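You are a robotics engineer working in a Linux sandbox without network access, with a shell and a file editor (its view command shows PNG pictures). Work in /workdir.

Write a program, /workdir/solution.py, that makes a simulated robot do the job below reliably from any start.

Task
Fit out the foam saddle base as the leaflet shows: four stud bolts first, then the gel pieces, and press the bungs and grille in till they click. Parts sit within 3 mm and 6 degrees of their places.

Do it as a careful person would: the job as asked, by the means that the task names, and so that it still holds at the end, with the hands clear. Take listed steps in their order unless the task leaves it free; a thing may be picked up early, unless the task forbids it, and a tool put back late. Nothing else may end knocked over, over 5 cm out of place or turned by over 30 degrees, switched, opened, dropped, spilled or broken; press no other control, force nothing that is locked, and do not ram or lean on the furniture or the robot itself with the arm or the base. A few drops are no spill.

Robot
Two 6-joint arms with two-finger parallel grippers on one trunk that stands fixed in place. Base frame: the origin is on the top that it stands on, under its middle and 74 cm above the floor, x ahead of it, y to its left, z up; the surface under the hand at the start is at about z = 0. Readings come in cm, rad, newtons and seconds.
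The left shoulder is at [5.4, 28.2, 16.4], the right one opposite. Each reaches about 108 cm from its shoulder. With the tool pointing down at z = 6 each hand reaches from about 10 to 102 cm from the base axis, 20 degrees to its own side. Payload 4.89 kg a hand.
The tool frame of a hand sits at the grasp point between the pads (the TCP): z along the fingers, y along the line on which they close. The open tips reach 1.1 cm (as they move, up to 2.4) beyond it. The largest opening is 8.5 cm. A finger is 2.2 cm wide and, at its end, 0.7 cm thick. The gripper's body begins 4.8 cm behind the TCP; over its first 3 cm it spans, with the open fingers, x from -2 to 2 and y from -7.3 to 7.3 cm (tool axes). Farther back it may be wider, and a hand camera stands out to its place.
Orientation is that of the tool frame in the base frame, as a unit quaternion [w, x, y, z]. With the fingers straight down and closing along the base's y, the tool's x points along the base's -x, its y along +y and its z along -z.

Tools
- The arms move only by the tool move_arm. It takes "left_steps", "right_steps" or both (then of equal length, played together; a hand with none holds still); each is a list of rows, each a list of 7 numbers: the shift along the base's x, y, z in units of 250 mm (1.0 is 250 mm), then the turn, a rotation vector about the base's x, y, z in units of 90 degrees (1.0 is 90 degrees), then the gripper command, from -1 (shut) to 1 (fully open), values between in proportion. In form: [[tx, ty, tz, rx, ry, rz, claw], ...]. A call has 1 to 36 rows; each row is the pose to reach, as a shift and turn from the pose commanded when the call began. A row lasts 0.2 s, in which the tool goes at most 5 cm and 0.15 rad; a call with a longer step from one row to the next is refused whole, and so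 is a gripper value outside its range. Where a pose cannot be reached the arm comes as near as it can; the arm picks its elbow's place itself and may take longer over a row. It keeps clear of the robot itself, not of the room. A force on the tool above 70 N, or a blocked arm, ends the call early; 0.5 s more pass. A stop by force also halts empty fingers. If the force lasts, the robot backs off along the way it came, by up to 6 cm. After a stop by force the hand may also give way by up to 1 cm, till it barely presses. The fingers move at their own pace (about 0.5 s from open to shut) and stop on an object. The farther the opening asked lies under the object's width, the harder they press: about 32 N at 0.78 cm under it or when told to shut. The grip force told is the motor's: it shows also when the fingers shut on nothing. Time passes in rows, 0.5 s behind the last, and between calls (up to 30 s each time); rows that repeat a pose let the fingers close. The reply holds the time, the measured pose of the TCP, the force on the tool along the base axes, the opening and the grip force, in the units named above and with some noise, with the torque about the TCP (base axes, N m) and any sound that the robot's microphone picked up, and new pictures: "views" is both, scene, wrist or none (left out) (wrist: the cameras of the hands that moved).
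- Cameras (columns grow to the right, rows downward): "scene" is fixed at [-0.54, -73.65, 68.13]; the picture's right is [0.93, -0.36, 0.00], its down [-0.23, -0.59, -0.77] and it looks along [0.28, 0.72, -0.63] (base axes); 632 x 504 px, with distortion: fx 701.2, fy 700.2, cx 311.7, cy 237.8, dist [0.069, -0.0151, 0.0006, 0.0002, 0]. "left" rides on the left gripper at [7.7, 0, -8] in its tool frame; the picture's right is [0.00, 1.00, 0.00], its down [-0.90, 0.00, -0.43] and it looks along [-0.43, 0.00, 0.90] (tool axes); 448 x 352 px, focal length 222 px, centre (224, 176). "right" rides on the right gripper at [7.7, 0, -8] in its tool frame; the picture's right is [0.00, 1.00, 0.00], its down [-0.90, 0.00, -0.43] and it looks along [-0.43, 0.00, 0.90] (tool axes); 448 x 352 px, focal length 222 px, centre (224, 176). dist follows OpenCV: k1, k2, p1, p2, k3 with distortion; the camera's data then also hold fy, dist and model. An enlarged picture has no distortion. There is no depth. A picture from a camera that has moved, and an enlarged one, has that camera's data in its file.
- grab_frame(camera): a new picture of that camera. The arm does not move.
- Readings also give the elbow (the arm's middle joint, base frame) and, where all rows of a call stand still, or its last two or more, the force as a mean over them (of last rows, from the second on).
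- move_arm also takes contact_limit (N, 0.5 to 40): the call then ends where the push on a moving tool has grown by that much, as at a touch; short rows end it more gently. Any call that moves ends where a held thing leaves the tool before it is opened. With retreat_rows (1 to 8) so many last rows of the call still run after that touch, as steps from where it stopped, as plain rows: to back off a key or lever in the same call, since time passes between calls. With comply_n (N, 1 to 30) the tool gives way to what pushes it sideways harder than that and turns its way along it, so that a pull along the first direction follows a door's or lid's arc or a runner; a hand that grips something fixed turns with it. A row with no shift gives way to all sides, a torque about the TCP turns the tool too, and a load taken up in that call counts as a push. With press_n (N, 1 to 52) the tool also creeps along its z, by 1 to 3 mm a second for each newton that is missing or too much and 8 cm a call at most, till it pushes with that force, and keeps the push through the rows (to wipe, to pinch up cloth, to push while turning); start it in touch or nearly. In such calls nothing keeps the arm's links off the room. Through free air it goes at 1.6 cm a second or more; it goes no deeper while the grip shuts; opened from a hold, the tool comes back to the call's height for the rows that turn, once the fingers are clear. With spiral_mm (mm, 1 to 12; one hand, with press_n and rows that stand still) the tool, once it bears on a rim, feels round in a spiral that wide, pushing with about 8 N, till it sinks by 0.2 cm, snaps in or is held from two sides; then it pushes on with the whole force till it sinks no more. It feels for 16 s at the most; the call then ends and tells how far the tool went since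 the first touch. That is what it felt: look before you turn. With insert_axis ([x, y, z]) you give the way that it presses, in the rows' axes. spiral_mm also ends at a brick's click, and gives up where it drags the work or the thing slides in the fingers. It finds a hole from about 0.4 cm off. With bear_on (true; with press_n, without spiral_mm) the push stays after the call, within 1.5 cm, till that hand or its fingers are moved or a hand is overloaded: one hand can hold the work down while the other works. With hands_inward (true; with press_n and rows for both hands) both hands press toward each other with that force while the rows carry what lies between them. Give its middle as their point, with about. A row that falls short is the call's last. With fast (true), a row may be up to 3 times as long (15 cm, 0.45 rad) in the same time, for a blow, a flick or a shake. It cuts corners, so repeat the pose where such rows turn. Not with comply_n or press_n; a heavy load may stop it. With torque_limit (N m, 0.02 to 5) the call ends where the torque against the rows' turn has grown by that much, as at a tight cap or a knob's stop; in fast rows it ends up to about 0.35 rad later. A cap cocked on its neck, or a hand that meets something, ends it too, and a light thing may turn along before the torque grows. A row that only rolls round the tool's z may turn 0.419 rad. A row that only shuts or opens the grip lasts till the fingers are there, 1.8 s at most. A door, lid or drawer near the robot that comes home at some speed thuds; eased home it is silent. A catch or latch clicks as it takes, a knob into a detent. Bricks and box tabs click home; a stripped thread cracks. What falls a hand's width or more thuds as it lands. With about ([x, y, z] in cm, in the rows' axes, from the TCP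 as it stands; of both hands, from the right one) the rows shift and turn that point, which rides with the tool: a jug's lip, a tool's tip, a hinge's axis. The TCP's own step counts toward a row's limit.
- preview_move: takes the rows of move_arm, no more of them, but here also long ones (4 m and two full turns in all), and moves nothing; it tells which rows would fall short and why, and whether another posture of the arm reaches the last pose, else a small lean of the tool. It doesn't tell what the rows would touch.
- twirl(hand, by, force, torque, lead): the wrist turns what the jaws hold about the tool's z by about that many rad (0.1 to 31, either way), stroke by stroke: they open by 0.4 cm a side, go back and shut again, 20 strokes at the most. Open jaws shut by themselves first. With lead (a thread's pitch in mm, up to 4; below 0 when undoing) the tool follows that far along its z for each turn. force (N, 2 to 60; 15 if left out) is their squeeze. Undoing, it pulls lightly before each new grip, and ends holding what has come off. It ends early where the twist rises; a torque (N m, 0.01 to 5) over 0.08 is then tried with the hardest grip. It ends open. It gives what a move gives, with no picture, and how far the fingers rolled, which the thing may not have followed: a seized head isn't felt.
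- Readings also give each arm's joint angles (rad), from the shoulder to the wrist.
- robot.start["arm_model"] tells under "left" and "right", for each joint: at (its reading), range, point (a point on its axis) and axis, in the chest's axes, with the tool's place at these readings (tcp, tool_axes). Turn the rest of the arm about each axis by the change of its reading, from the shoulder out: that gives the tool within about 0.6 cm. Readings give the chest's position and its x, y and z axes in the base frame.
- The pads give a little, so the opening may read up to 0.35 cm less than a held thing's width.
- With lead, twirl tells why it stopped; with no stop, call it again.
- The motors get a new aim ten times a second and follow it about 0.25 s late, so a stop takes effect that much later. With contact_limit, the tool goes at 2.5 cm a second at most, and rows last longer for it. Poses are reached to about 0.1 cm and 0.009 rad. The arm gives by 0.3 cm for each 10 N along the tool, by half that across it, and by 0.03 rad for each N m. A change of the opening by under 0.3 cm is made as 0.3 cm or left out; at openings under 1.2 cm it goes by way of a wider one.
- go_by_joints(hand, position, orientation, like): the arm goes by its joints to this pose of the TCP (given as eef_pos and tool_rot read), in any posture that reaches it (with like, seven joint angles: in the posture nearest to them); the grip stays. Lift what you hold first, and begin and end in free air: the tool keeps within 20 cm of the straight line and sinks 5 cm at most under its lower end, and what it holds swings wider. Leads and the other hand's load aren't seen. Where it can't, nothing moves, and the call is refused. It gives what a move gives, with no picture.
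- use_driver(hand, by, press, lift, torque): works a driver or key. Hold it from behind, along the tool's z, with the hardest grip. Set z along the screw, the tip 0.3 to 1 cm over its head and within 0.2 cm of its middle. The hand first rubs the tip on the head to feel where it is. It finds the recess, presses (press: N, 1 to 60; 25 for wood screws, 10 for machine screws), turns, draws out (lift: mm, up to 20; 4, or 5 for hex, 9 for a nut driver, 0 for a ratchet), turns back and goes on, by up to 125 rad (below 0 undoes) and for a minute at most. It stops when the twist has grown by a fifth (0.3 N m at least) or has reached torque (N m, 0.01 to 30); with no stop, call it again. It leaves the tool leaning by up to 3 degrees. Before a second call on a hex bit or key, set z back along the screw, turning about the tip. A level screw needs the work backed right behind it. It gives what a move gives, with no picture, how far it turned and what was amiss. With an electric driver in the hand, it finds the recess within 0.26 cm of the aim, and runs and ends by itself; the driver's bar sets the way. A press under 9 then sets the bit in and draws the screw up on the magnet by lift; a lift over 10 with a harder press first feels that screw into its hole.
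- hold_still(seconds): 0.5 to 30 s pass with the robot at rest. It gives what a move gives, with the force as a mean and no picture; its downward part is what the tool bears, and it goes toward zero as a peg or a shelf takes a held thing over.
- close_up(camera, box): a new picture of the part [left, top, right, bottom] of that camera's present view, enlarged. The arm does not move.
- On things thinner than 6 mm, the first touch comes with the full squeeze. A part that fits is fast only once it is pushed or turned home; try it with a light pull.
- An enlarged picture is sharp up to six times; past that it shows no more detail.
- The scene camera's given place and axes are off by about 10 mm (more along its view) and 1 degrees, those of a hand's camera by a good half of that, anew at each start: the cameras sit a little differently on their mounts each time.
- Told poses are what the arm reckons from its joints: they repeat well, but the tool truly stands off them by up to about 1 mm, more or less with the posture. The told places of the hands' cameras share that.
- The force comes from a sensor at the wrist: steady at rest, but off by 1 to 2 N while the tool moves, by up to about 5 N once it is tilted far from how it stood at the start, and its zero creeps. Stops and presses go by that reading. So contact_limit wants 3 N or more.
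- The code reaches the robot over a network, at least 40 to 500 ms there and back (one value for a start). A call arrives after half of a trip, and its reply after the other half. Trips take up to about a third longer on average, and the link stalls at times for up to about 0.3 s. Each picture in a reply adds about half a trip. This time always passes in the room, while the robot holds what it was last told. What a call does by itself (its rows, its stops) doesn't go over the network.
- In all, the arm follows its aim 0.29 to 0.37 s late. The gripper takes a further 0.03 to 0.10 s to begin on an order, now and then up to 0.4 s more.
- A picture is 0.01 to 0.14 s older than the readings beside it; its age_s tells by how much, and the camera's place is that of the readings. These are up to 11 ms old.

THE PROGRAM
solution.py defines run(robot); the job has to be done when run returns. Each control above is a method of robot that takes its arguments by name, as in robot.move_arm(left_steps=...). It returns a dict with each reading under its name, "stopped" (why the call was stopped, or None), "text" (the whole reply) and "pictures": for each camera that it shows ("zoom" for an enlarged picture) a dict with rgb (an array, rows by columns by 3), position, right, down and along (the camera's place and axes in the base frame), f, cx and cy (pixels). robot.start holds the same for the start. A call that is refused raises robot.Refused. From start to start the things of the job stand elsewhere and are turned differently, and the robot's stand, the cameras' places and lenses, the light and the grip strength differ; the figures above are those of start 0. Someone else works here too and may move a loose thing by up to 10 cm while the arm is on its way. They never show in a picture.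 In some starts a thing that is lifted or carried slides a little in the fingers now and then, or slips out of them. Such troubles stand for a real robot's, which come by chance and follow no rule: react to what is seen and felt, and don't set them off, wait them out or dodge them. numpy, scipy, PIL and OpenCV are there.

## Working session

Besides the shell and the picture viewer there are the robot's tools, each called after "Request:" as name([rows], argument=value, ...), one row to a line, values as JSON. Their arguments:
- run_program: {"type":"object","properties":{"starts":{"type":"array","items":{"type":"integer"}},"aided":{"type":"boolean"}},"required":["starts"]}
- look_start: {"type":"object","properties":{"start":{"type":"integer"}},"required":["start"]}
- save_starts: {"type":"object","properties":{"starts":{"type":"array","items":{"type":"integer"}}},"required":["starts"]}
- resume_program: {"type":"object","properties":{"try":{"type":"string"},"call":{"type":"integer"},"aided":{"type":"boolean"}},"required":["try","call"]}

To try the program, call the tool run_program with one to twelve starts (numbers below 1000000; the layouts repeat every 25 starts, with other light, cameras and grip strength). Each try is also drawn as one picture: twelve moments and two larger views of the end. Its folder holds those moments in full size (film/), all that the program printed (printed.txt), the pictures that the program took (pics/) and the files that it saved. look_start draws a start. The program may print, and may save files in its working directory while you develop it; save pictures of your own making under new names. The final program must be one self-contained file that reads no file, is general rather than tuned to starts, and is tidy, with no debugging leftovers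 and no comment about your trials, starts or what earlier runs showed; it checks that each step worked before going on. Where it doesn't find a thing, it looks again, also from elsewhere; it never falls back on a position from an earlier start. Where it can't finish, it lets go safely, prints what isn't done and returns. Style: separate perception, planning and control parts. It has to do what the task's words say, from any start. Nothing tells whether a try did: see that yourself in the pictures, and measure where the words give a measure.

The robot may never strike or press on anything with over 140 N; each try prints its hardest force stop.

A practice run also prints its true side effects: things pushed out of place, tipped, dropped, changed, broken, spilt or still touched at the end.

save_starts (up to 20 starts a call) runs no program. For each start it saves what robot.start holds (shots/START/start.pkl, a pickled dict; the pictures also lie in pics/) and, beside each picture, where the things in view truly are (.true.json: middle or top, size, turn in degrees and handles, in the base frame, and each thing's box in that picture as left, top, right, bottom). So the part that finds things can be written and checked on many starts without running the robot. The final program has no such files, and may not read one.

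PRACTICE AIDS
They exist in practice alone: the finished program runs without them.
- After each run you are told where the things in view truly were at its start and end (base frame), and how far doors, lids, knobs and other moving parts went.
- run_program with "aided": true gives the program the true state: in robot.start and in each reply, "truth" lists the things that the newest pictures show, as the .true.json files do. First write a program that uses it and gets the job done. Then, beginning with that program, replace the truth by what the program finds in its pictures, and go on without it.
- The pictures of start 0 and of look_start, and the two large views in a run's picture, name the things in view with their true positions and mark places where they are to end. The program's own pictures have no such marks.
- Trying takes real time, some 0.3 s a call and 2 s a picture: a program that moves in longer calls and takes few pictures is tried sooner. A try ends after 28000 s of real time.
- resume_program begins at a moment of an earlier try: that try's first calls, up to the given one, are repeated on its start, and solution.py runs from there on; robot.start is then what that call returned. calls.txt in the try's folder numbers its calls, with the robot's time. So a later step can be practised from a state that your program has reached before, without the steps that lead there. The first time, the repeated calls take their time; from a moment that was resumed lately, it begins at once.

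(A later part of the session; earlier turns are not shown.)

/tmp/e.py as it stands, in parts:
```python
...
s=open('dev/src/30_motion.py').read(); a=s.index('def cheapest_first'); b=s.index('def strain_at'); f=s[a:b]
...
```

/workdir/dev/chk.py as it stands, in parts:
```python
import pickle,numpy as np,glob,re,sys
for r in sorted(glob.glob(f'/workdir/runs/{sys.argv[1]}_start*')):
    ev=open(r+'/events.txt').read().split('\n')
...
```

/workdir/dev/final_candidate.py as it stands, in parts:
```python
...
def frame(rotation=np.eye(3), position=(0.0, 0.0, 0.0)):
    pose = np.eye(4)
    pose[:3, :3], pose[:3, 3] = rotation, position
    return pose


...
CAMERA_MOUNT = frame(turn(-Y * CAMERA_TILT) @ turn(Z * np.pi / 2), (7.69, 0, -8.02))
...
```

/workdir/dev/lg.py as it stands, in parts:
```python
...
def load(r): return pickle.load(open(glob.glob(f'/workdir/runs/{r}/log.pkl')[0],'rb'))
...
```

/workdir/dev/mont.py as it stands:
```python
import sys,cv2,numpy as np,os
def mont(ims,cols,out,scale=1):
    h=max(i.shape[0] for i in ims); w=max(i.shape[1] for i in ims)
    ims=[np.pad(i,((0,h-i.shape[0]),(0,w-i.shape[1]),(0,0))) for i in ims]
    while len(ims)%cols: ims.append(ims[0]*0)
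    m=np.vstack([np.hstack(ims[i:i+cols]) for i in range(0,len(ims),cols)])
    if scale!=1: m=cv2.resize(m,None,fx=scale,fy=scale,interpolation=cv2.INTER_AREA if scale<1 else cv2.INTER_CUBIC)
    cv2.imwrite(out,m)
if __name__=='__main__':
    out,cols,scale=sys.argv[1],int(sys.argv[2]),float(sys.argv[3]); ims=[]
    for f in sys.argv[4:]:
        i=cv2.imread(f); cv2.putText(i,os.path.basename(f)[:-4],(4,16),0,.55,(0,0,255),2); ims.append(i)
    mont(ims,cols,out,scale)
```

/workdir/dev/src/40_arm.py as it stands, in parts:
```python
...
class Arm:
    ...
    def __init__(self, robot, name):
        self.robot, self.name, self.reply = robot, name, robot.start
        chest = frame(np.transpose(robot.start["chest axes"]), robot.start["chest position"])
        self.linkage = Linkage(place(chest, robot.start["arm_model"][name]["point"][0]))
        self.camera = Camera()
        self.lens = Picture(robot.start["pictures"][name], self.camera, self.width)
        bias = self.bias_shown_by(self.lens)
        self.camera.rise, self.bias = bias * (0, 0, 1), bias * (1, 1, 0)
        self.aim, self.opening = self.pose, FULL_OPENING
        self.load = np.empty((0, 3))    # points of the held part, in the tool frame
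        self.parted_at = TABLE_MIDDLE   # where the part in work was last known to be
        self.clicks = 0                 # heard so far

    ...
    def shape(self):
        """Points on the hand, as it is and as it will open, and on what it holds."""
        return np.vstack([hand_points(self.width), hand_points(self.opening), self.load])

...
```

Request:
run_program(starts=[2000,2001,2002,2003,2004,2005,2006,2007,2008,2009,2010,2011])

```text
start 2000: the program ran to its end; ended at 869 s after 491 calls; force stops 0; side effects: none; picture: runs/039_start2000/film.png
truly, at the start (base frame, cm): stud bolt middle [24.2, 14.9, 3.6], turned -42.0 degrees; stud bolt middle [14.9, 23.8, 2.4], turned -122.0 degrees; stud bolt middle [29.0, 19.0, 3.6], turned -90.0 degrees; stud bolt middle [29.0, 24.0, 3.6], turned -90.0 degrees; large gel pad middle [20.2, -18.3, 2.0], turned 19.0 degrees; large gel pad middle [33.0, -33.8, 1.4], turned -41.0 degrees; slim gel strip middle [44.8, -14.9, 2.0], turned 158.0 degrees; slim gel strip middle [36.8, -24.6, 2.0], turned 178.0 degrees; orange bung middle [36.5, 17.0, 2.0], turned -90.0 degrees; orange bung middle [34.1, 21.5, 2.0], turned -148.0 degrees; vent grille middle [45.0, 17.0, 2.0], turned -75.0 degrees; gel leaflet middle [63.0, 0.0, 13.3], turned -90.0 degrees; foam saddle base middle [36.2, 0.0, 5.2], turned -90.0 degrees; gel work board middle [35.5, 0.0, 2.3], turned -90.0 degrees; yellow cloth middle [37.6, 48.2, 1.8], its own corners [[26.0, 44.4, 0.1], [35.1, 47.7, 0.1], [49.4, 57.6, 0.1], [38.7, 43.6, 5.5]], 21% lying open
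truly, at the end (base frame, cm): large gel pad middle [28.7, -5.2, 7.3], turned -91.0 degrees; large gel pad middle [28.7, 5.2, 7.3], turned -90.0 degrees; slim gel strip middle [36.3, 3.6, 7.3], turned 65.0 degrees; slim gel strip middle [36.3, -3.8, 7.3], turned 116.0 degrees; vent grille middle [31.0, 0.0, 7.3], turned -90.0 degrees
vent grille: the right hand cannot get at the part; looking again
vent grille: the right hand cannot get at the part; looking again
vent grille: the right hand cannot get at the part; looking again
All parts are fitted.

start 2001: the program ran to its end; ended at 744 s after 423 calls; force stops 0; side effects: none; picture: runs/039_start2001/film.png
truly, at the start (base frame, cm): stud bolt middle [14.0, 24.0, 3.6], turned -90.0 degrees; stud bolt middle [19.0, 24.0, 3.6], turned -90.0 degrees; large gel pad middle [5.3, -14.2, 0.8], turned -174.0 degrees; large gel pad middle [5.6, -23.6, 0.8], turned 84.0 degrees; slim gel strip middle [30.8, -15.3, 2.0], turned -141.0 degrees; slim gel strip middle [28.9, -24.3, 2.0], turned -170.0 degrees; orange bung middle [26.5, 22.0, 2.0], turned -90.0 degrees; orange bung middle [29.0, 34.4, 2.0], turned -115.0 degrees; vent grille middle [35.0, 22.0, 2.0], turned -75.0 degrees; yellow cloth middle [27.6, 53.2, 1.8], its own corners [[16.0, 49.4, 0.1], [25.1, 52.7, 0.1], [39.4, 62.6, 0.1], [28.7, 48.6, 5.5]], 21% lying open; gel leaflet middle [53.0, 5.0, 13.3], turned -90.0 degrees; foam saddle base middle [26.2, 5.0, 5.2], turned -90.0 degrees; gel work board middle [25.5, 5.0, 2.3], turned -90.0 degrees
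truly, at the end (base frame, cm): large gel pad middle [18.7, -0.2, 7.3], turned -90.0 degrees; large gel pad middle [18.8, 10.2, 7.3], turned -90.0 degrees; slim gel strip middle [26.3, 1.3, 7.3], turned -65.0 degrees; slim gel strip middle [26.3, 8.7, 7.3], turned -117.0 degrees; orange bung middle [36.1, 4.9, 7.3], turned 161.0 degrees; orange bung middle [31.9, 5.0, 7.3], turned 100.0 degrees; vent grille middle [21.0, 5.0, 7.3], turned -90.0 degrees
All parts are fitted.

start 2002: the program ran to its end; ended at 742 s after 453 calls; force stops 0; side effects: none; picture: runs/039_start2002/film.png
truly, at the start (base frame, cm): stud bolt middle [17.4, 20.3, 3.6], turned -24.0 degrees; stud bolt middle [11.0, 27.1, 2.4], turned -16.0 degrees; stud bolt middle [25.2, 21.0, 3.6], turned -79.0 degrees; stud bolt middle [24.0, 29.0, 3.6], turned -90.0 degrees; large gel pad middle [20.5, -12.0, 2.0], turned -70.0 degrees; large gel pad middle [15.0, -23.8, 2.0], turned -13.0 degrees; slim gel strip middle [41.8, -14.5, 2.0], turned -85.0 degrees; slim gel strip middle [31.7, -27.3, 1.6], turned -165.0 degrees; orange bung middle [31.5, 22.0, 2.0], turned -90.0 degrees; orange bung middle [37.9, 32.3, 2.0], turned -32.0 degrees; vent grille middle [40.0, 22.0, 2.0], turned -75.0 degrees; gel leaflet middle [57.9, 3.6, 13.3], turned -90.0 degrees; foam saddle base middle [31.2, 5.0, 5.2], turned -90.0 degrees; gel work board middle [30.5, 5.0, 2.3], turned -90.0 degrees; yellow cloth middle [32.6, 53.2, 1.8], its own corners [[21.0, 49.4, 0.1], [30.1, 52.7, 0.1], [44.4, 62.6, 0.1], [33.7, 48.6, 5.5]], 21% lying open
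truly, at the end (base frame, cm): large gel pad middle [23.6, -0.2, 7.3], turned -91.0 degrees; large gel pad middle [23.6, 10.2, 7.3], turned -91.0 degrees; slim gel strip middle [31.2, 1.3, 7.3], turned -65.0 degrees; slim gel strip middle [31.3, 8.7, 7.3], turned -116.0 degrees; orange bung middle [36.8, 4.9, 7.3], turned -167.0 degrees; vent grille middle [25.9, 5.0, 7.3], turned -90.0 degrees
front bung: the part slipped out of the fingers; looking again
All parts are fitted.

start 2003: the program ran to its end; ended at 712 s after 430 calls; force stops 0; side effects: none; picture: runs/039_start2003/film.png
truly, at the start (base frame, cm): stud bolt middle [20.8, 19.0, 3.6], turned -113.0 degrees; stud bolt middle [18.9, 24.2, 2.4], turned 89.0 degrees; stud bolt middle [29.1, 15.2, 3.6], turned 140.0 degrees; stud bolt middle [29.0, 24.0, 3.6], turned -90.0 degrees; large gel pad middle [14.3, -5.3, 0.8], turned 170.0 degrees; large gel pad middle [27.3, -33.6, 1.4], turned 61.0 degrees; slim gel strip middle [40.9, -16.2, 2.0], turned 26.0 degrees; slim gel strip middle [37.0, -22.0, 2.0], turned -102.0 degrees; orange bung middle [37.3, 16.0, 2.0], turned -118.0 degrees; orange bung middle [38.5, 32.7, 0.8], turned 78.0 degrees; vent grille middle [43.5, 17.0, 2.0], turned 16.0 degrees; gel leaflet middle [63.5, 4.6, 13.3], turned -90.0 degrees; yellow cloth middle [37.6, 48.2, 1.8], its own corners [[26.0, 44.4, 0.1], [35.1, 47.7, 0.1], [49.4, 57.6, 0.1], [38.7, 43.6, 5.5]], 21% lying open; foam saddle base middle [36.2, 0.0, 5.2], turned -90.0 degrees; gel work board middle [35.5, 0.0, 2.3], turned -90.0 degrees
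truly, at the end (base frame, cm): large gel pad middle [28.8, -5.2, 7.3], turned -90.0 degrees; large gel pad middle [28.7, 5.2, 7.3], turned -90.0 degrees; slim gel strip middle [36.4, -3.7, 7.3], turned 117.0 degrees; slim gel strip middle [36.4, 3.7, 7.3], turned -116.0 degrees; orange bung middle [46.1, 0.0, 7.3], turned -41.0 degrees; orange bung middle [41.9, 0.0, 7.3], turned 127.0 degrees; vent grille middle [31.0, 0.0, 7.3], turned -90.0 degrees
All parts are fitted.

start 2004: the program ran to its end; ended at 698 s after 432 calls; force stops 0; side effects: none; picture: runs/039_start2004/film.png
truly, at the start (base frame, cm): stud bolt middle [24.0, 19.0, 3.6], turned -90.0 degrees; stud bolt middle [19.9, 21.6, 3.6], turned -121.0 degrees; stud bolt middle [29.6, 16.1, 3.6], turned -104.0 degrees; stud bolt middle [29.0, 24.0, 3.6], turned -90.0 degrees; large gel pad middle [22.8, -15.5, 2.0], turned 67.0 degrees; large gel pad middle [18.9, -30.1, 1.9], turned -109.0 degrees; slim gel strip middle [44.2, -19.7, 2.0], turned -91.0 degrees; slim gel strip middle [36.7, -26.1, 2.0], turned 27.0 degrees; orange bung middle [36.5, 17.0, 2.0], turned -90.0 degrees; orange bung middle [39.9, 24.9, 2.0], turned 117.0 degrees; vent grille middle [47.3, 17.0, 2.0], turned -79.0 degrees; gel leaflet middle [63.0, 0.0, 13.3], turned -90.0 degrees; foam saddle base middle [36.2, 0.0, 5.2], turned -90.0 degrees; yellow cloth middle [37.6, 48.2, 1.8], its own corners [[26.0, 44.4, 0.1], [35.1, 47.7, 0.1], [49.4, 57.6, 0.1], [38.7, 43.6, 5.5]], 21% lying open; gel work board middle [35.5, 0.0, 2.3], turned -90.0 degrees
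truly, at the end (base frame, cm): large gel pad middle [28.7, 5.1, 7.3], turned -89.0 degrees; large gel pad middle [28.7, -5.2, 7.3], turned -91.0 degrees; slim gel strip middle [36.3, -3.7, 7.3], turned -64.0 degrees; slim gel strip middle [36.4, 3.7, 7.3], turned 64.0 degrees; orange bung middle [41.9, 0.0, 7.3], turned 164.0 degrees; orange bung middle [46.1, -0.1, 7.3], turned -3.0 degrees; vent grille middle [31.0, 0.0, 7.3], turned -90.0 degrees
All parts are fitted.

start 2005: the program ran to its end; ended at 772 s after 451 calls; force stops 0; side effects: none; picture: runs/039_start2005/film.png
truly, at the start (base frame, cm): stud bolt middle [19.6, 8.8, 3.6], turned -5.0 degrees; stud bolt middle [24.0, 14.0, 3.6], turned -90.0 degrees; stud bolt middle [24.0, 19.0, 3.6], turned -90.0 degrees; large gel pad middle [30.6, -37.9, 1.5], turned 137.0 degrees; slim gel strip middle [43.5, -21.0, 2.0], turned 137.0 degrees; slim gel strip middle [32.0, -27.0, 2.0], turned -102.0 degrees; orange bung middle [31.5, 12.0, 2.0], turned -90.0 degrees; orange bung middle [34.7, 22.6, 2.0], turned 108.0 degrees; vent grille middle [40.0, 12.0, 2.0], turned -75.0 degrees; gel leaflet middle [58.0, -5.0, 13.3], turned -90.0 degrees; foam saddle base middle [31.2, -5.0, 5.2], turned -90.0 degrees; gel work board middle [30.5, -5.0, 2.3], turned -90.0 degrees
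truly, at the end (base frame, cm): large gel pad middle [23.7, 0.3, 7.3], turned -90.0 degrees; large gel pad middle [23.6, -10.1, 7.3], turned -90.0 degrees; slim gel strip middle [31.3, -8.6, 7.3], turned 115.0 degrees; slim gel strip middle [31.3, -1.3, 7.3], turned -116.0 degrees; vent grille middle [25.9, -4.9, 7.3], turned -91.0 degrees
left large gel pad: the part slipped out of the fingers; looking again
All parts are fitted.

start 2006: the program ran to its end; ended at 773 s after 446 calls; force stops 0; side effects: none; picture: runs/039_start2006/film.png
truly, at the start (base frame, cm): stud bolt middle [23.8, 10.0, 3.6], turned -3.0 degrees; stud bolt middle [24.0, 19.0, 3.6], turned -90.0 degrees; stud bolt middle [29.0, 14.0, 3.6], turned -90.0 degrees; stud bolt middle [29.0, 19.0, 3.6], turned -90.0 degrees; large gel pad middle [22.0, -21.3, 2.0], turned -78.0 degrees; large gel pad middle [22.7, -31.7, 2.0], turned -157.0 degrees; slim gel strip middle [44.2, -24.3, 2.0], turned 164.0 degrees; slim gel strip middle [37.0, -27.0, 2.0], turned -102.0 degrees; orange bung middle [36.5, 12.0, 2.0], turned -90.0 degrees; orange bung middle [39.7, 22.1, 2.0], turned -22.0 degrees; vent grille middle [45.0, 12.0, 2.0], turned -75.0 degrees; gel leaflet middle [63.2, -6.6, 13.3], turned -90.0 degrees; yellow cloth middle [37.6, 43.2, 1.8], its own corners [[26.0, 39.4, 0.1], [35.1, 42.7, 0.1], [49.4, 52.7, 0.1], [38.6, 38.6, 5.5]], 21% lying open; foam saddle base middle [36.2, -5.0, 5.2], turned -90.0 degrees; gel work board middle [35.5, -5.0, 2.3], turned -90.0 degrees
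truly, at the end (base frame, cm): large gel pad middle [28.6, -10.1, 7.3], turned -90.0 degrees; large gel pad middle [28.6, 0.3, 7.3], turned -90.0 degrees; slim gel strip middle [36.2, -8.7, 7.3], turned -65.0 degrees; slim gel strip middle [36.2, -1.2, 7.3], turned -117.0 degrees; orange bung middle [41.8, -5.0, 7.3], turned 161.0 degrees; orange bung middle [46.0, -5.1, 7.3], turned -146.0 degrees; vent grille middle [30.9, -4.9, 7.3], turned -91.0 degrees
right slim gel strip: the part is no longer where it was; looking again
All parts are fitted.

start 2007: the program ran to its end; ended at 715 s after 456 calls; force stops 0; side effects: none; picture: runs/039_start2007/film.png
truly, at the start (base frame, cm): stud bolt middle [19.0, 19.0, 3.6], turned -90.0 degrees; stud bolt middle [10.1, 24.9, 2.4], turned -10.0 degrees; stud bolt middle [24.0, 19.0, 3.6], turned -90.0 degrees; stud bolt middle [24.0, 24.0, 3.6], turned -90.0 degrees; large gel pad middle [12.0, -10.4, 0.8], turned -177.0 degrees; large gel pad middle [26.1, -35.0, 0.8], turned -155.0 degrees; slim gel strip middle [42.3, -19.2, 2.0], turned 27.0 degrees; slim gel strip middle [32.0, -22.0, 2.0], turned -102.0 degrees; orange bung middle [31.5, 17.0, 2.0], turned -90.0 degrees; orange bung middle [31.5, 26.9, 2.0], turned -76.0 degrees; vent grille middle [40.0, 17.0, 2.0], turned -75.0 degrees; gel leaflet middle [58.0, 1.5, 13.3], turned -91.0 degrees; yellow cloth middle [32.6, 48.2, 1.8], its own corners [[21.0, 44.4, 0.1], [30.1, 47.7, 0.1], [44.4, 57.6, 0.1], [33.7, 43.6, 5.5]], 21% lying open; foam saddle base middle [31.2, 0.0, 5.2], turned -90.0 degrees; gel work board middle [30.5, 0.0, 2.3], turned -90.0 degrees
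truly, at the end (base frame, cm): large gel pad middle [23.7, -5.3, 7.3], turned -91.0 degrees; large gel pad middle [23.9, 5.2, 7.3], turned -91.0 degrees; slim gel strip middle [31.4, 3.7, 7.3], turned 63.0 degrees; slim gel strip middle [31.3, -3.7, 7.3], turned -65.0 degrees; orange bung middle [41.2, -0.2, 7.3], turned 153.0 degrees; orange bung middle [37.0, -0.1, 7.3], turned 173.0 degrees; vent grille middle [26.1, 0.0, 7.3], turned -90.0 degrees
left slim gel strip: the part is no longer where it was; looking again
All parts are fitted.

start 2008: the program ran to its end; ended at 764 s after 479 calls; force stops 0; side effects: none; picture: runs/039_start2008/film.png
truly, at the start (base frame, cm): stud bolt middle [21.1, 22.4, 3.6], turned -170.0 degrees; stud bolt middle [14.9, 24.5, 2.4], turned -135.0 degrees; stud bolt middle [29.0, 19.0, 3.6], turned -90.0 degrees; stud bolt middle [29.0, 24.0, 3.6], turned -90.0 degrees; large gel pad middle [15.9, -11.2, 1.4], turned 107.0 degrees; large gel pad middle [20.5, -28.2, 2.0], turned 9.0 degrees; slim gel strip middle [46.2, -18.7, 2.0], turned 176.0 degrees; slim gel strip middle [37.9, -25.5, 2.0], turned -121.0 degrees; orange bung middle [36.5, 17.0, 2.0], turned -90.0 degrees; orange bung middle [41.7, 27.1, 2.0], turned 57.0 degrees; vent grille middle [44.4, 14.5, 2.0], turned 108.0 degrees; gel leaflet middle [63.2, 5.2, 13.3], turned -91.0 degrees; yellow cloth middle [37.6, 48.2, 1.8], its own corners [[26.0, 44.4, 0.1], [35.1, 47.7, 0.1], [49.4, 57.6, 0.1], [38.7, 43.6, 5.5]], 21% lying open; foam saddle base middle [36.2, 0.0, 5.2], turned -90.0 degrees; gel work board middle [35.5, 0.0, 2.3], turned -90.0 degrees
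truly, at the end (base frame, cm): large gel pad middle [28.7, -5.1, 7.3], turned -90.0 degrees; large gel pad middle [28.8, 5.3, 7.3], turned -90.0 degrees; slim gel strip middle [36.3, 3.7, 7.3], turned -116.0 degrees; slim gel strip middle [36.3, -3.7, 7.3], turned -64.0 degrees; orange bung middle [46.1, 0.0, 7.3], turned 167.0 degrees; orange bung middle [41.9, 0.0, 7.3], turned -55.0 degrees; vent grille middle [31.0, 0.0, 7.3], turned 90.0 degrees
left large gel pad: the part slipped out of the fingers; looking again
left slim gel strip: the part slipped out of the fingers; looking again
All parts are fitted.

start 2009: the program ran to its end; ended at 725 s after 451 calls; force stops 0; side effects: none; picture: runs/039_start2009/film.png
truly, at the start (base frame, cm): stud bolt middle [24.5, 15.0, 3.6], turned -134.0 degrees; stud bolt middle [19.2, 24.8, 2.4], turned 171.0 degrees; stud bolt middle [30.9, 14.9, 3.6], turned -33.0 degrees; stud bolt middle [29.0, 24.0, 3.6], turned -90.0 degrees; large gel pad middle [20.0, -16.4, 2.0], turned 45.0 degrees; slim gel strip middle [46.2, -15.0, 2.0], turned -147.0 degrees; slim gel strip middle [37.9, -32.3, 1.5], turned -44.0 degrees; orange bung middle [36.5, 17.0, 2.0], turned -90.0 degrees; orange bung middle [37.8, 24.8, 2.0], turned -139.0 degrees; vent grille middle [46.5, 14.3, 2.0], turned 92.0 degrees; gel leaflet middle [63.0, 0.0, 13.3], turned -90.0 degrees; foam saddle base middle [36.2, 0.0, 5.2], turned -90.0 degrees; yellow cloth middle [37.6, 48.2, 1.8], its own corners [[26.0, 44.4, 0.1], [35.1, 47.7, 0.1], [49.4, 57.6, 0.1], [38.7, 43.6, 5.5]], 21% lying open; gel work board middle [35.5, 0.0, 2.3], turned -90.0 degrees
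truly, at the end (base frame, cm): large gel pad middle [28.7, 5.3, 7.3], turned -91.0 degrees; large gel pad middle [28.7, -5.2, 7.3], turned -91.0 degrees; slim gel strip middle [36.4, 3.7, 7.3], turned -117.0 degrees; slim gel strip middle [36.2, -3.7, 7.3], turned 116.0 degrees; orange bung middle [46.1, -0.2, 7.3], turned 173.0 degrees; orange bung middle [41.9, -0.1, 7.3], turned 123.0 degrees; vent grille middle [31.0, 0.0, 7.3], turned 89.0 degrees
rear bung: the part is no longer where it was; looking again
All parts are fitted.

start 2010: the program ran to its end; ended at 779 s after 453 calls; force stops 0; side effects: none; picture: runs/039_start2010/film.png
truly, at the start (base frame, cm): stud bolt middle [18.5, 9.5, 2.4], turned 2.0 degrees; stud bolt middle [16.2, 22.8, 2.4], turned 149.0 degrees; stud bolt middle [29.0, 19.0, 3.6], turned -90.0 degrees; stud bolt middle [29.0, 24.0, 3.6], turned -90.0 degrees; large gel pad middle [35.4, -30.2, 2.0], turned 28.0 degrees; large gel pad middle [17.5, -21.8, 1.5], turned -141.0 degrees; slim gel strip middle [44.2, -18.5, 2.0], turned -59.0 degrees; slim gel strip middle [37.0, -22.0, 2.0], turned -102.0 degrees; orange bung middle [36.5, 17.0, 2.0], turned -90.0 degrees; orange bung middle [34.5, 26.3, 2.0], turned 4.0 degrees; vent grille middle [43.2, 15.6, 2.0], turned -108.0 degrees; gel leaflet middle [64.0, -4.2, 13.3], turned -90.0 degrees; foam saddle base middle [36.2, 0.0, 5.2], turned -90.0 degrees; gel work board middle [35.5, 0.0, 2.3], turned -90.0 degrees
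truly, at the end (base frame, cm): large gel pad middle [28.8, 5.2, 7.3], turned -91.0 degrees; large gel pad middle [28.7, -5.2, 7.3], turned -90.0 degrees; slim gel strip middle [36.3, -3.8, 7.3], turned -65.0 degrees; slim gel strip middle [36.4, 3.7, 7.3], turned -116.0 degrees; orange bung middle [46.2, -0.2, 7.3], turned 163.0 degrees; orange bung middle [42.0, -0.2, 7.3], turned -83.0 degrees; vent grille middle [31.1, -0.1, 7.3], turned -90.0 degrees
rear bung: the part is no longer where it was; looking again
All parts are fitted.

start 2011: the program ran to its end; ended at 922 s after 474 calls; force stops 0; side effects: none; picture: runs/039_start2011/film.png
truly, at the start (base frame, cm): stud bolt middle [24.0, 19.0, 3.6], turned -90.0 degrees; stud bolt middle [24.0, 24.0, 3.6], turned -90.0 degrees; stud bolt middle [29.0, 19.0, 3.6], turned -90.0 degrees; stud bolt middle [29.0, 24.0, 3.6], turned -90.0 degrees; large gel pad middle [25.5, -17.0, 2.0], turned -70.0 degrees; large gel pad middle [34.4, -30.5, 2.0], turned 98.0 degrees; slim gel strip middle [48.3, -15.7, 2.0], turned -107.0 degrees; slim gel strip middle [37.0, -22.0, 2.0], turned -102.0 degrees; orange bung middle [36.5, 17.0, 2.0], turned -90.0 degrees; orange bung middle [41.6, 27.6, 2.0], turned -44.0 degrees; vent grille middle [45.0, 17.0, 2.0], turned -75.0 degrees; gel leaflet middle [63.0, 0.0, 13.3], turned -90.0 degrees; yellow cloth middle [37.6, 48.2, 1.8], its own corners [[26.0, 44.4, 0.1], [35.1, 47.7, 0.1], [49.4, 57.6, 0.1], [38.7, 43.6, 5.5]], 21% lying open; foam saddle base middle [36.2, 0.0, 5.2], turned -90.0 degrees; gel work board middle [35.5, 0.0, 2.3], turned -90.0 degrees
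truly, at the end (base frame, cm): large gel pad middle [28.7, -5.2, 7.3], turned -90.0 degrees; large gel pad middle [28.7, 5.2, 7.3], turned -90.0 degrees; slim gel strip middle [36.4, -3.7, 7.3], turned -64.0 degrees; slim gel strip middle [36.3, 3.7, 7.3], turned -116.0 degrees; orange bung middle [46.1, 0.1, 7.3], turned -12.0 degrees; orange bung middle [41.9, 0.1, 7.3], turned 19.0 degrees; vent grille middle [31.0, 0.0, 7.3], turned -90.0 degrees
left slim gel strip: the part is no longer where it was; looking again
vent grille: the part slipped out of the fingers; looking again
All parts are fitted.
```

```bash
cd /workdir/dev; ls ../runs/039_start2000/pics | head -4; cat > proof.py <<'E'
from lg import *
import json
rows=[]
for r in sorted(glob.glob(f'/workdir/runs/{sys.argv[1]}_start*')):
    ins=[]
    for f in sorted(glob.glob(r+'/pics/*zoom*.json'),key=lambda f:int(f.split('/')[-1].split('_')[0])):
        if 'true' in f: continue
        d=json.load(open(f)); d=d.get('camera',d) if isinstance(d.get('camera'),dict) else d
        tool=frame(np.c_[d['right'],d['down'],d['along']],d['position'])@inv(CAMERA_MOUNT)
        if abs(tool[2,3]-16.5)<.35: ins.append((f[:-5]+'.png',tool[:3,3]))
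    ims=[]
    for f,_ in ins[:4]+ins[-7:]:
        im=cv2.imread(f); h,w=im.shape[:2]; k=int(h*.3); ims.append(cv2.resize(im[h//2-k:h//2+k,w//2-k:w//2+k],(124,124),interpolation=cv2.INTER_AREA))
    row=np.hstack(ims); cv2.putText(row,r[-4:],(2,14),0,.5,(0,0,255),2); rows.append(row); print(r[-4:],len(ins),end='; ')
cv2.imwrite('/workdir/view/proof%s.png'%sys.argv[1],np.vstack(rows))
E
python3 proof.py 039
```

```text
000_left.json
000_left.png
000_right.json
000_right.png
2000 24; 2001 26; 2002 24; 2003 24; 2004 26; 2005 26; 2006 24; 2007 24; 2008 24; 2009 26; 2010 26; 2011 24; 
```

View /workdir/view/proof039.png

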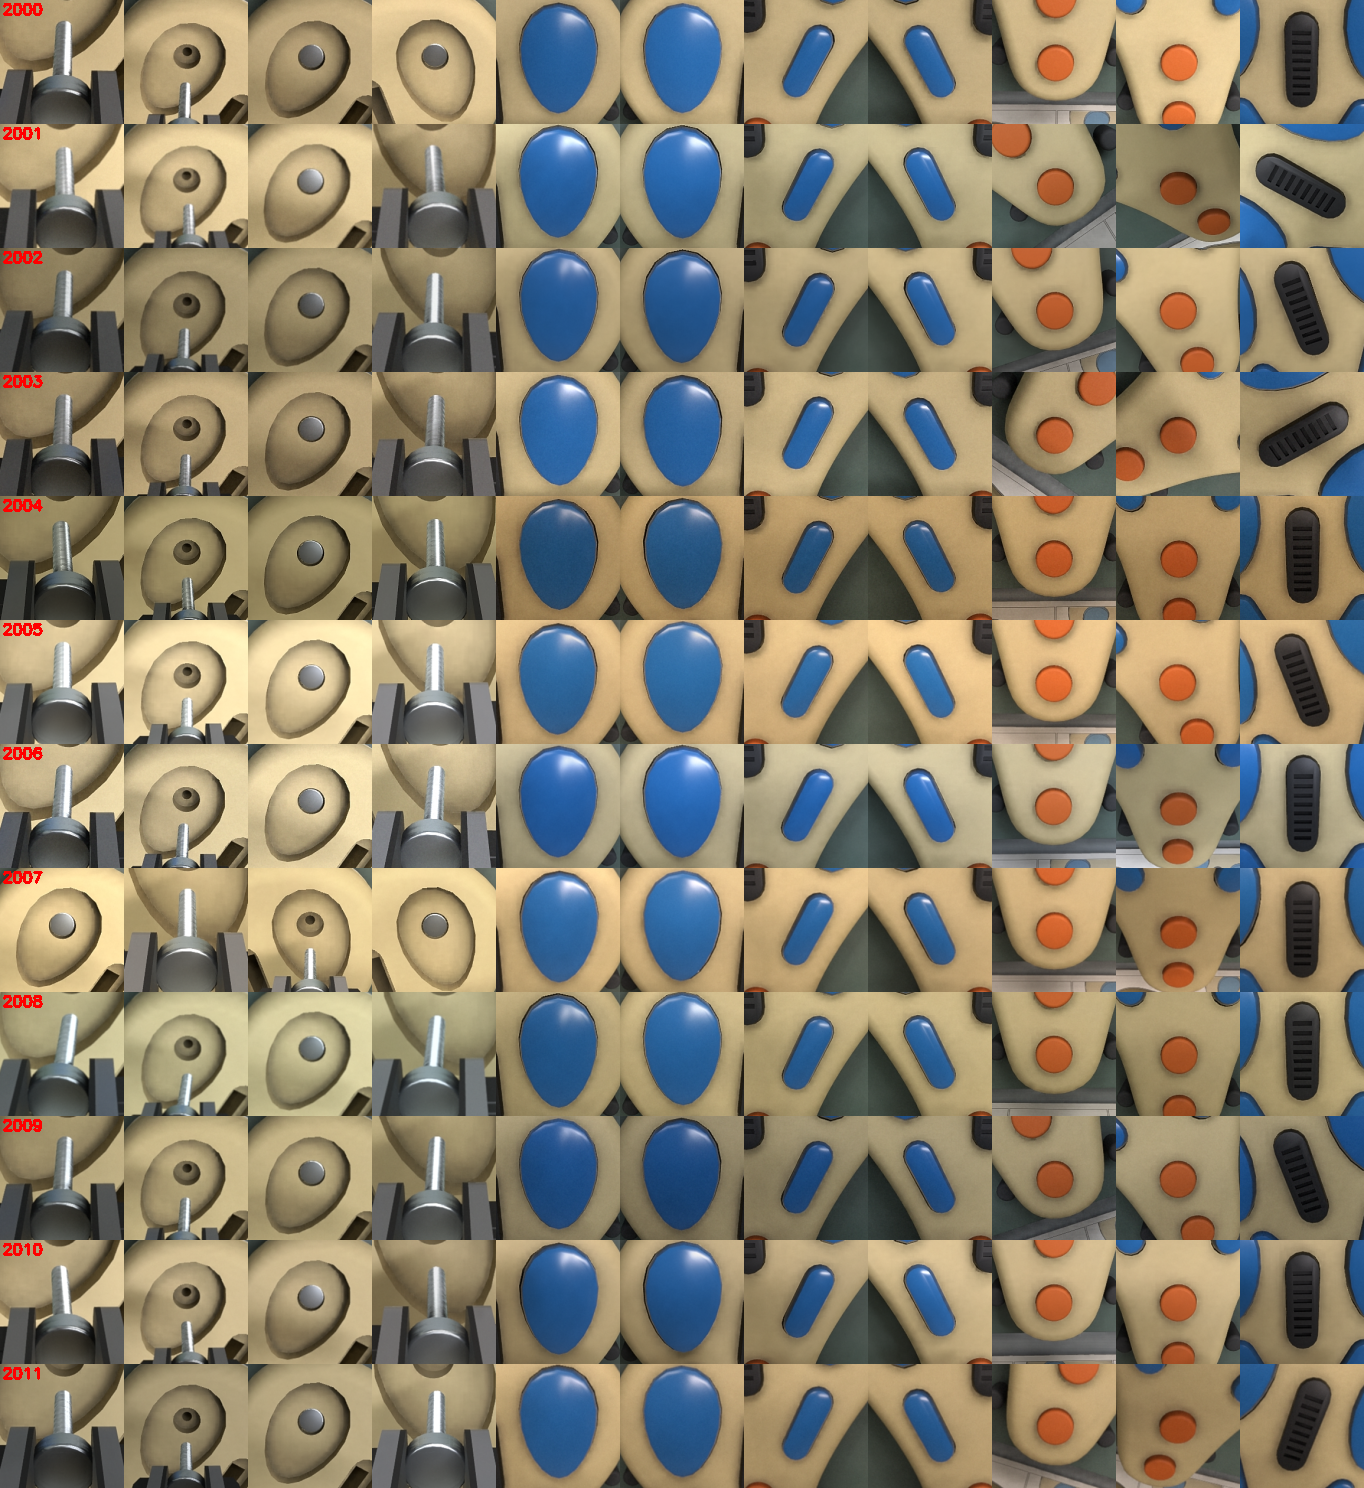

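```bash
cd /workdir; md5sum solution.py dev/final_candidate.py; cat dev/proof.py; ls; ls -d */*039* | head -20
```

```text
7849638c2d80287b95309ef22aea9d19  solution.py
7849638c2d80287b95309ef22aea9d19  dev/final_candidate.py
from lg import *
import json
rows=[]
for r in sorted(glob.glob(f'/workdir/runs/{sys.argv[1]}_start*')):
    ins=[]
    for f in sorted(glob.glob(r+'/pics/*zoom*.json'),key=lambda f:int(f.split('/')[-1].split('_')[0])):
        if 'true' in f: continue
        d=json.load(open(f)); d=d.get('camera',d) if isinstance(d.get('camera'),dict) else d
        tool=frame(np.c_[d['right'],d['down'],d['along']],d['position'])@inv(CAMERA_MOUNT)
        if abs(tool[2,3]-16.5)<.35: ins.append((f[:-5]+'.png',tool[:3,3]))
    ims=[]
    for f,_ in ins[:4]+ins[-7:]:
        im=cv2.imread(f); h,w=im.shape[:2]; k=int(h*.3); ims.append(cv2.resize(im[h//2-k:h//2+k,w//2-k:w//2+k],(124,124),interpolation=cv2.INTER_AREA))
    row=np.hstack(ims); cv2.putText(row,r[-4:],(2,14),0,.5,(0,0,255),2); rows.append(row); print(r[-4:],len(ins),end='; ')
cv2.imwrite('/workdir/view/proof%s.png'%sys.argv[1],np.vstack(rows))
dev
pics
runs
shots
solution.py
start0
view
runs/038_start1039
runs/039_start2000
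runs/039_start2001
runs/039_start2002
runs/039_start2003
runs/039_start2004
runs/039_start2005
runs/039_start2006
runs/039_start2007
runs/039_start2008
runs/039_start2009
runs/039_start2010
runs/039_start2011
view/proof039.png
```

```bash
cd /workdir; cat dev/chk.py
```

```text
import pickle,numpy as np,glob,re,sys
for r in sorted(glob.glob(f'/workdir/runs/{sys.argv[1]}_start*')):
    ev=open(r+'/events.txt').read().split('\n')
    S=[l for l in ev if 'seated' in l]
    errs=[np.array(re.search(r'err\[(.*)\]',l)[1].split(),float) for l in S if 'True' in l and 'err' in l]
    tilts={l.split('tilt')[-1] for l in S if 'True' in l}
    dz=[round(float(re.search(r'dz([-\d.]+)',l)[1])-.56,2) for l in ev if "contact_limit': 8" in l]
    pecks=sum("contact_limit': 5" in l for l in ev)
    print(r[-13:],'seated',len(errs),'false',sum('False' in l for l in S),'max err %.2f'%max(np.linalg.norm(errs,axis=1)),tilts,dz,'touches',pecks)
```

```bash
cd /workdir/dev; cat > proof2.py <<'EOF'
from lg import *
import json
rows=[]
for r in sorted(glob.glob(f'/workdir/runs/{sys.argv[1]}_start*')):
    ins=[]
    for f in sorted(glob.glob(r+'/pics/*zoom*.json'),key=lambda f:int(f.split('/')[-1].split('_')[0])):
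        if 'true' in f: continue
        d=json.load(open(f)); d=d.get('camera',d) if isinstance(d.get('camera'),dict) else d
        tool=frame(np.c_[d['right'],d['down'],d['along']],d['position'])@inv(CAMERA_MOUNT)
        if abs(tool[2,3]-16.5)<.35: ins.append((f[:-5]+'.png',tool[:3,3],d.get('f')))
    print(r[-4:],[(i[0].split('/')[-1][:3],np.round(i[1][:2],1).tolist(),round(i[2])) for i in ins])
    break
EOF
python3 proof2.py 039; grep -n "def inspect\|def review\|def is_seated\|def seated\|def check" -A28 ../solution.py | head -150
```

```text
2000 [('134', [27.8, -5.2], 706), ('135', [27.8, -5.2], 461), ('144', [29.5, -4.3], 434), ('172', [29.7, 4.6], 432), ('189', [46.2, -0.1], 706), ('190', [46.2, -0.1], 460), ('199', [45.1, 1.7], 433), ('215', [41.9, -0.1], 704), ('216', [41.9, -0.1], 459), ('225', [40.5, 1.4], 433), ('250', [30.8, 5.2], 433), ('279', [30.7, -5.3], 434), ('308', [38.1, 2.7], 431), ('337', [38.2, -2.9], 432), ('375', [45.1, 1.7], 430), ('414', [40.9, 1.7], 431), ('512', [33.1, -0.1], 432), ('520', [30.8, 5.0], 431), ('523', [30.7, -5.3], 432), ('526', [38.4, 3.5], 432), ('529', [38.4, -3.8], 432), ('532', [48.2, -0.2], 431), ('535', [44.0, -0.2], 431), ('538', [33.1, -0.0], 431)]
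1097:def is_seated(picture, seat, saddle):
1098-    """Whether the picture shows a part in the seat, and a bolt sunk right in."""
1099-    lifts = np.arange(0, 3.5, 0.1)
1100-    cover = top_cover(picture, seat.kind, saddle @ seat.pose, lifts)
1101-    if seat.kind is BOLT:
1102-        return cover.max() > 0.35 and lifts[cover.argmax()] < 0.45
1103-    return cover[lifts < POCKET_DEPTH].max() > 0.5
1104-
1105-
1106-# ======================================================================================
1107-# Planning
1108-# ======================================================================================
1109-
1110-TRAVEL_MARGIN, TRAVEL_HEIGHT = 1.8, 7.0   # the latter clears a standing bolt
1111-BODY_POINTS = np.vstack([box_points(*box, 2.5) for box in BODY_BOXES])
1112-LINK_POINTS = LINK_RADIUS * unit(box_points((-1, 1), (-1, 1), (-1, 0), 1.0))
1113-
1114-
1115-@lru_cache(maxsize=256)
1116-def hand_points(opening):
1117-    """Points on the hand in the tool frame, closest together on the finger tips."""
1118-    pitches = np.repeat([0.3, 0.6, 1.2, 2.0], 2)
1119-    return np.vstack([box_points(*box, pitch) for box, pitch in zip(finger_boxes(opening), pitches)]
1120-                     + [BODY_POINTS])
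1121-
1122-
1123-@dataclass
1124-class Posture:
1125-    heading: float      # of the upright plane in which the arm folds
--
1826:    def inspect(self, seat):
1827-        """Whether a part lies in the seat, as seen from one of three sides."""
1828-        for yaw in yaw_of(self.arm.aim) + np.array([0, 1.5, -1.5]):
1829-            target = place(self.saddle, seat.pose[:3, 3] * (1, 1, 0))
1830-            self.come_close(target, (2, 0, 9), yaw)
1831-            unknown = np.vstack([place(self.saddle, seat.rim) + Z * lift for lift in (0, 1)])
1832-            try:
1833-                if is_seated(self.track_saddle(target, [unknown]), seat, self.saddle):
1834-                    return True
1835-            except SaddleLost:
1836-                self.locate_saddle()
1837-        return False
1838-
1839:    def review(self):
1840-        """Look at each fitted part that still shows, and strike off any that has left its seat."""
1841-        for seat in [seat for seat in self.fitted if seat.kind is not BOLT]:
1842-            if not self.inspect(seat):
1843-                self.fitted.remove(seat)
1844-
1845-
1846-ATTEMPTS, ROUNDS = 20, 3
1847-APPROACH, HOVER, HOP = 3.0, 3.0, 0.4
1848-HOME = 0.2      # a part this near to the floor of its pocket is right in
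1849-PROBE = 0.3     # a catch lets a part this far in with hardly any force
1850-GEL_PRESS, CATCH_PRESS = 8, 30
1851-PRESS_POINTS = [(0, 0), (0.3, 0), (-0.3, 0), (0, 0.3), (0, -0.3), (0, 0)]   # in lengths and widths
1852-PECKS = [[(0, 0), (0, 0)], [(0, 0), *disc(0.12, 6)], [(0, 0), *disc(0.24, 8)], disc(0.38, 10)]
1853-
1854-
1855-class Fitter:
1856-    """Brings a part into one seat."""
1857-
1858-    def __init__(self, bench, seat):
1859-        self.bench, self.seat, self.kind = bench, seat, seat.kind
1860-        self.hold = None        # the pose of the held part in the tool frame
1861-        self.earlier_clicks = bench.clicks
1862-        self.may_be_in = False  # a part has left the fingers near the seat, or shows in it
1863-        self.setbacks = []      # the arm and the place of each attempt that failed
1864-
1865-    @property
1866-    def arm(self):
1867-        return self.bench.arm
```

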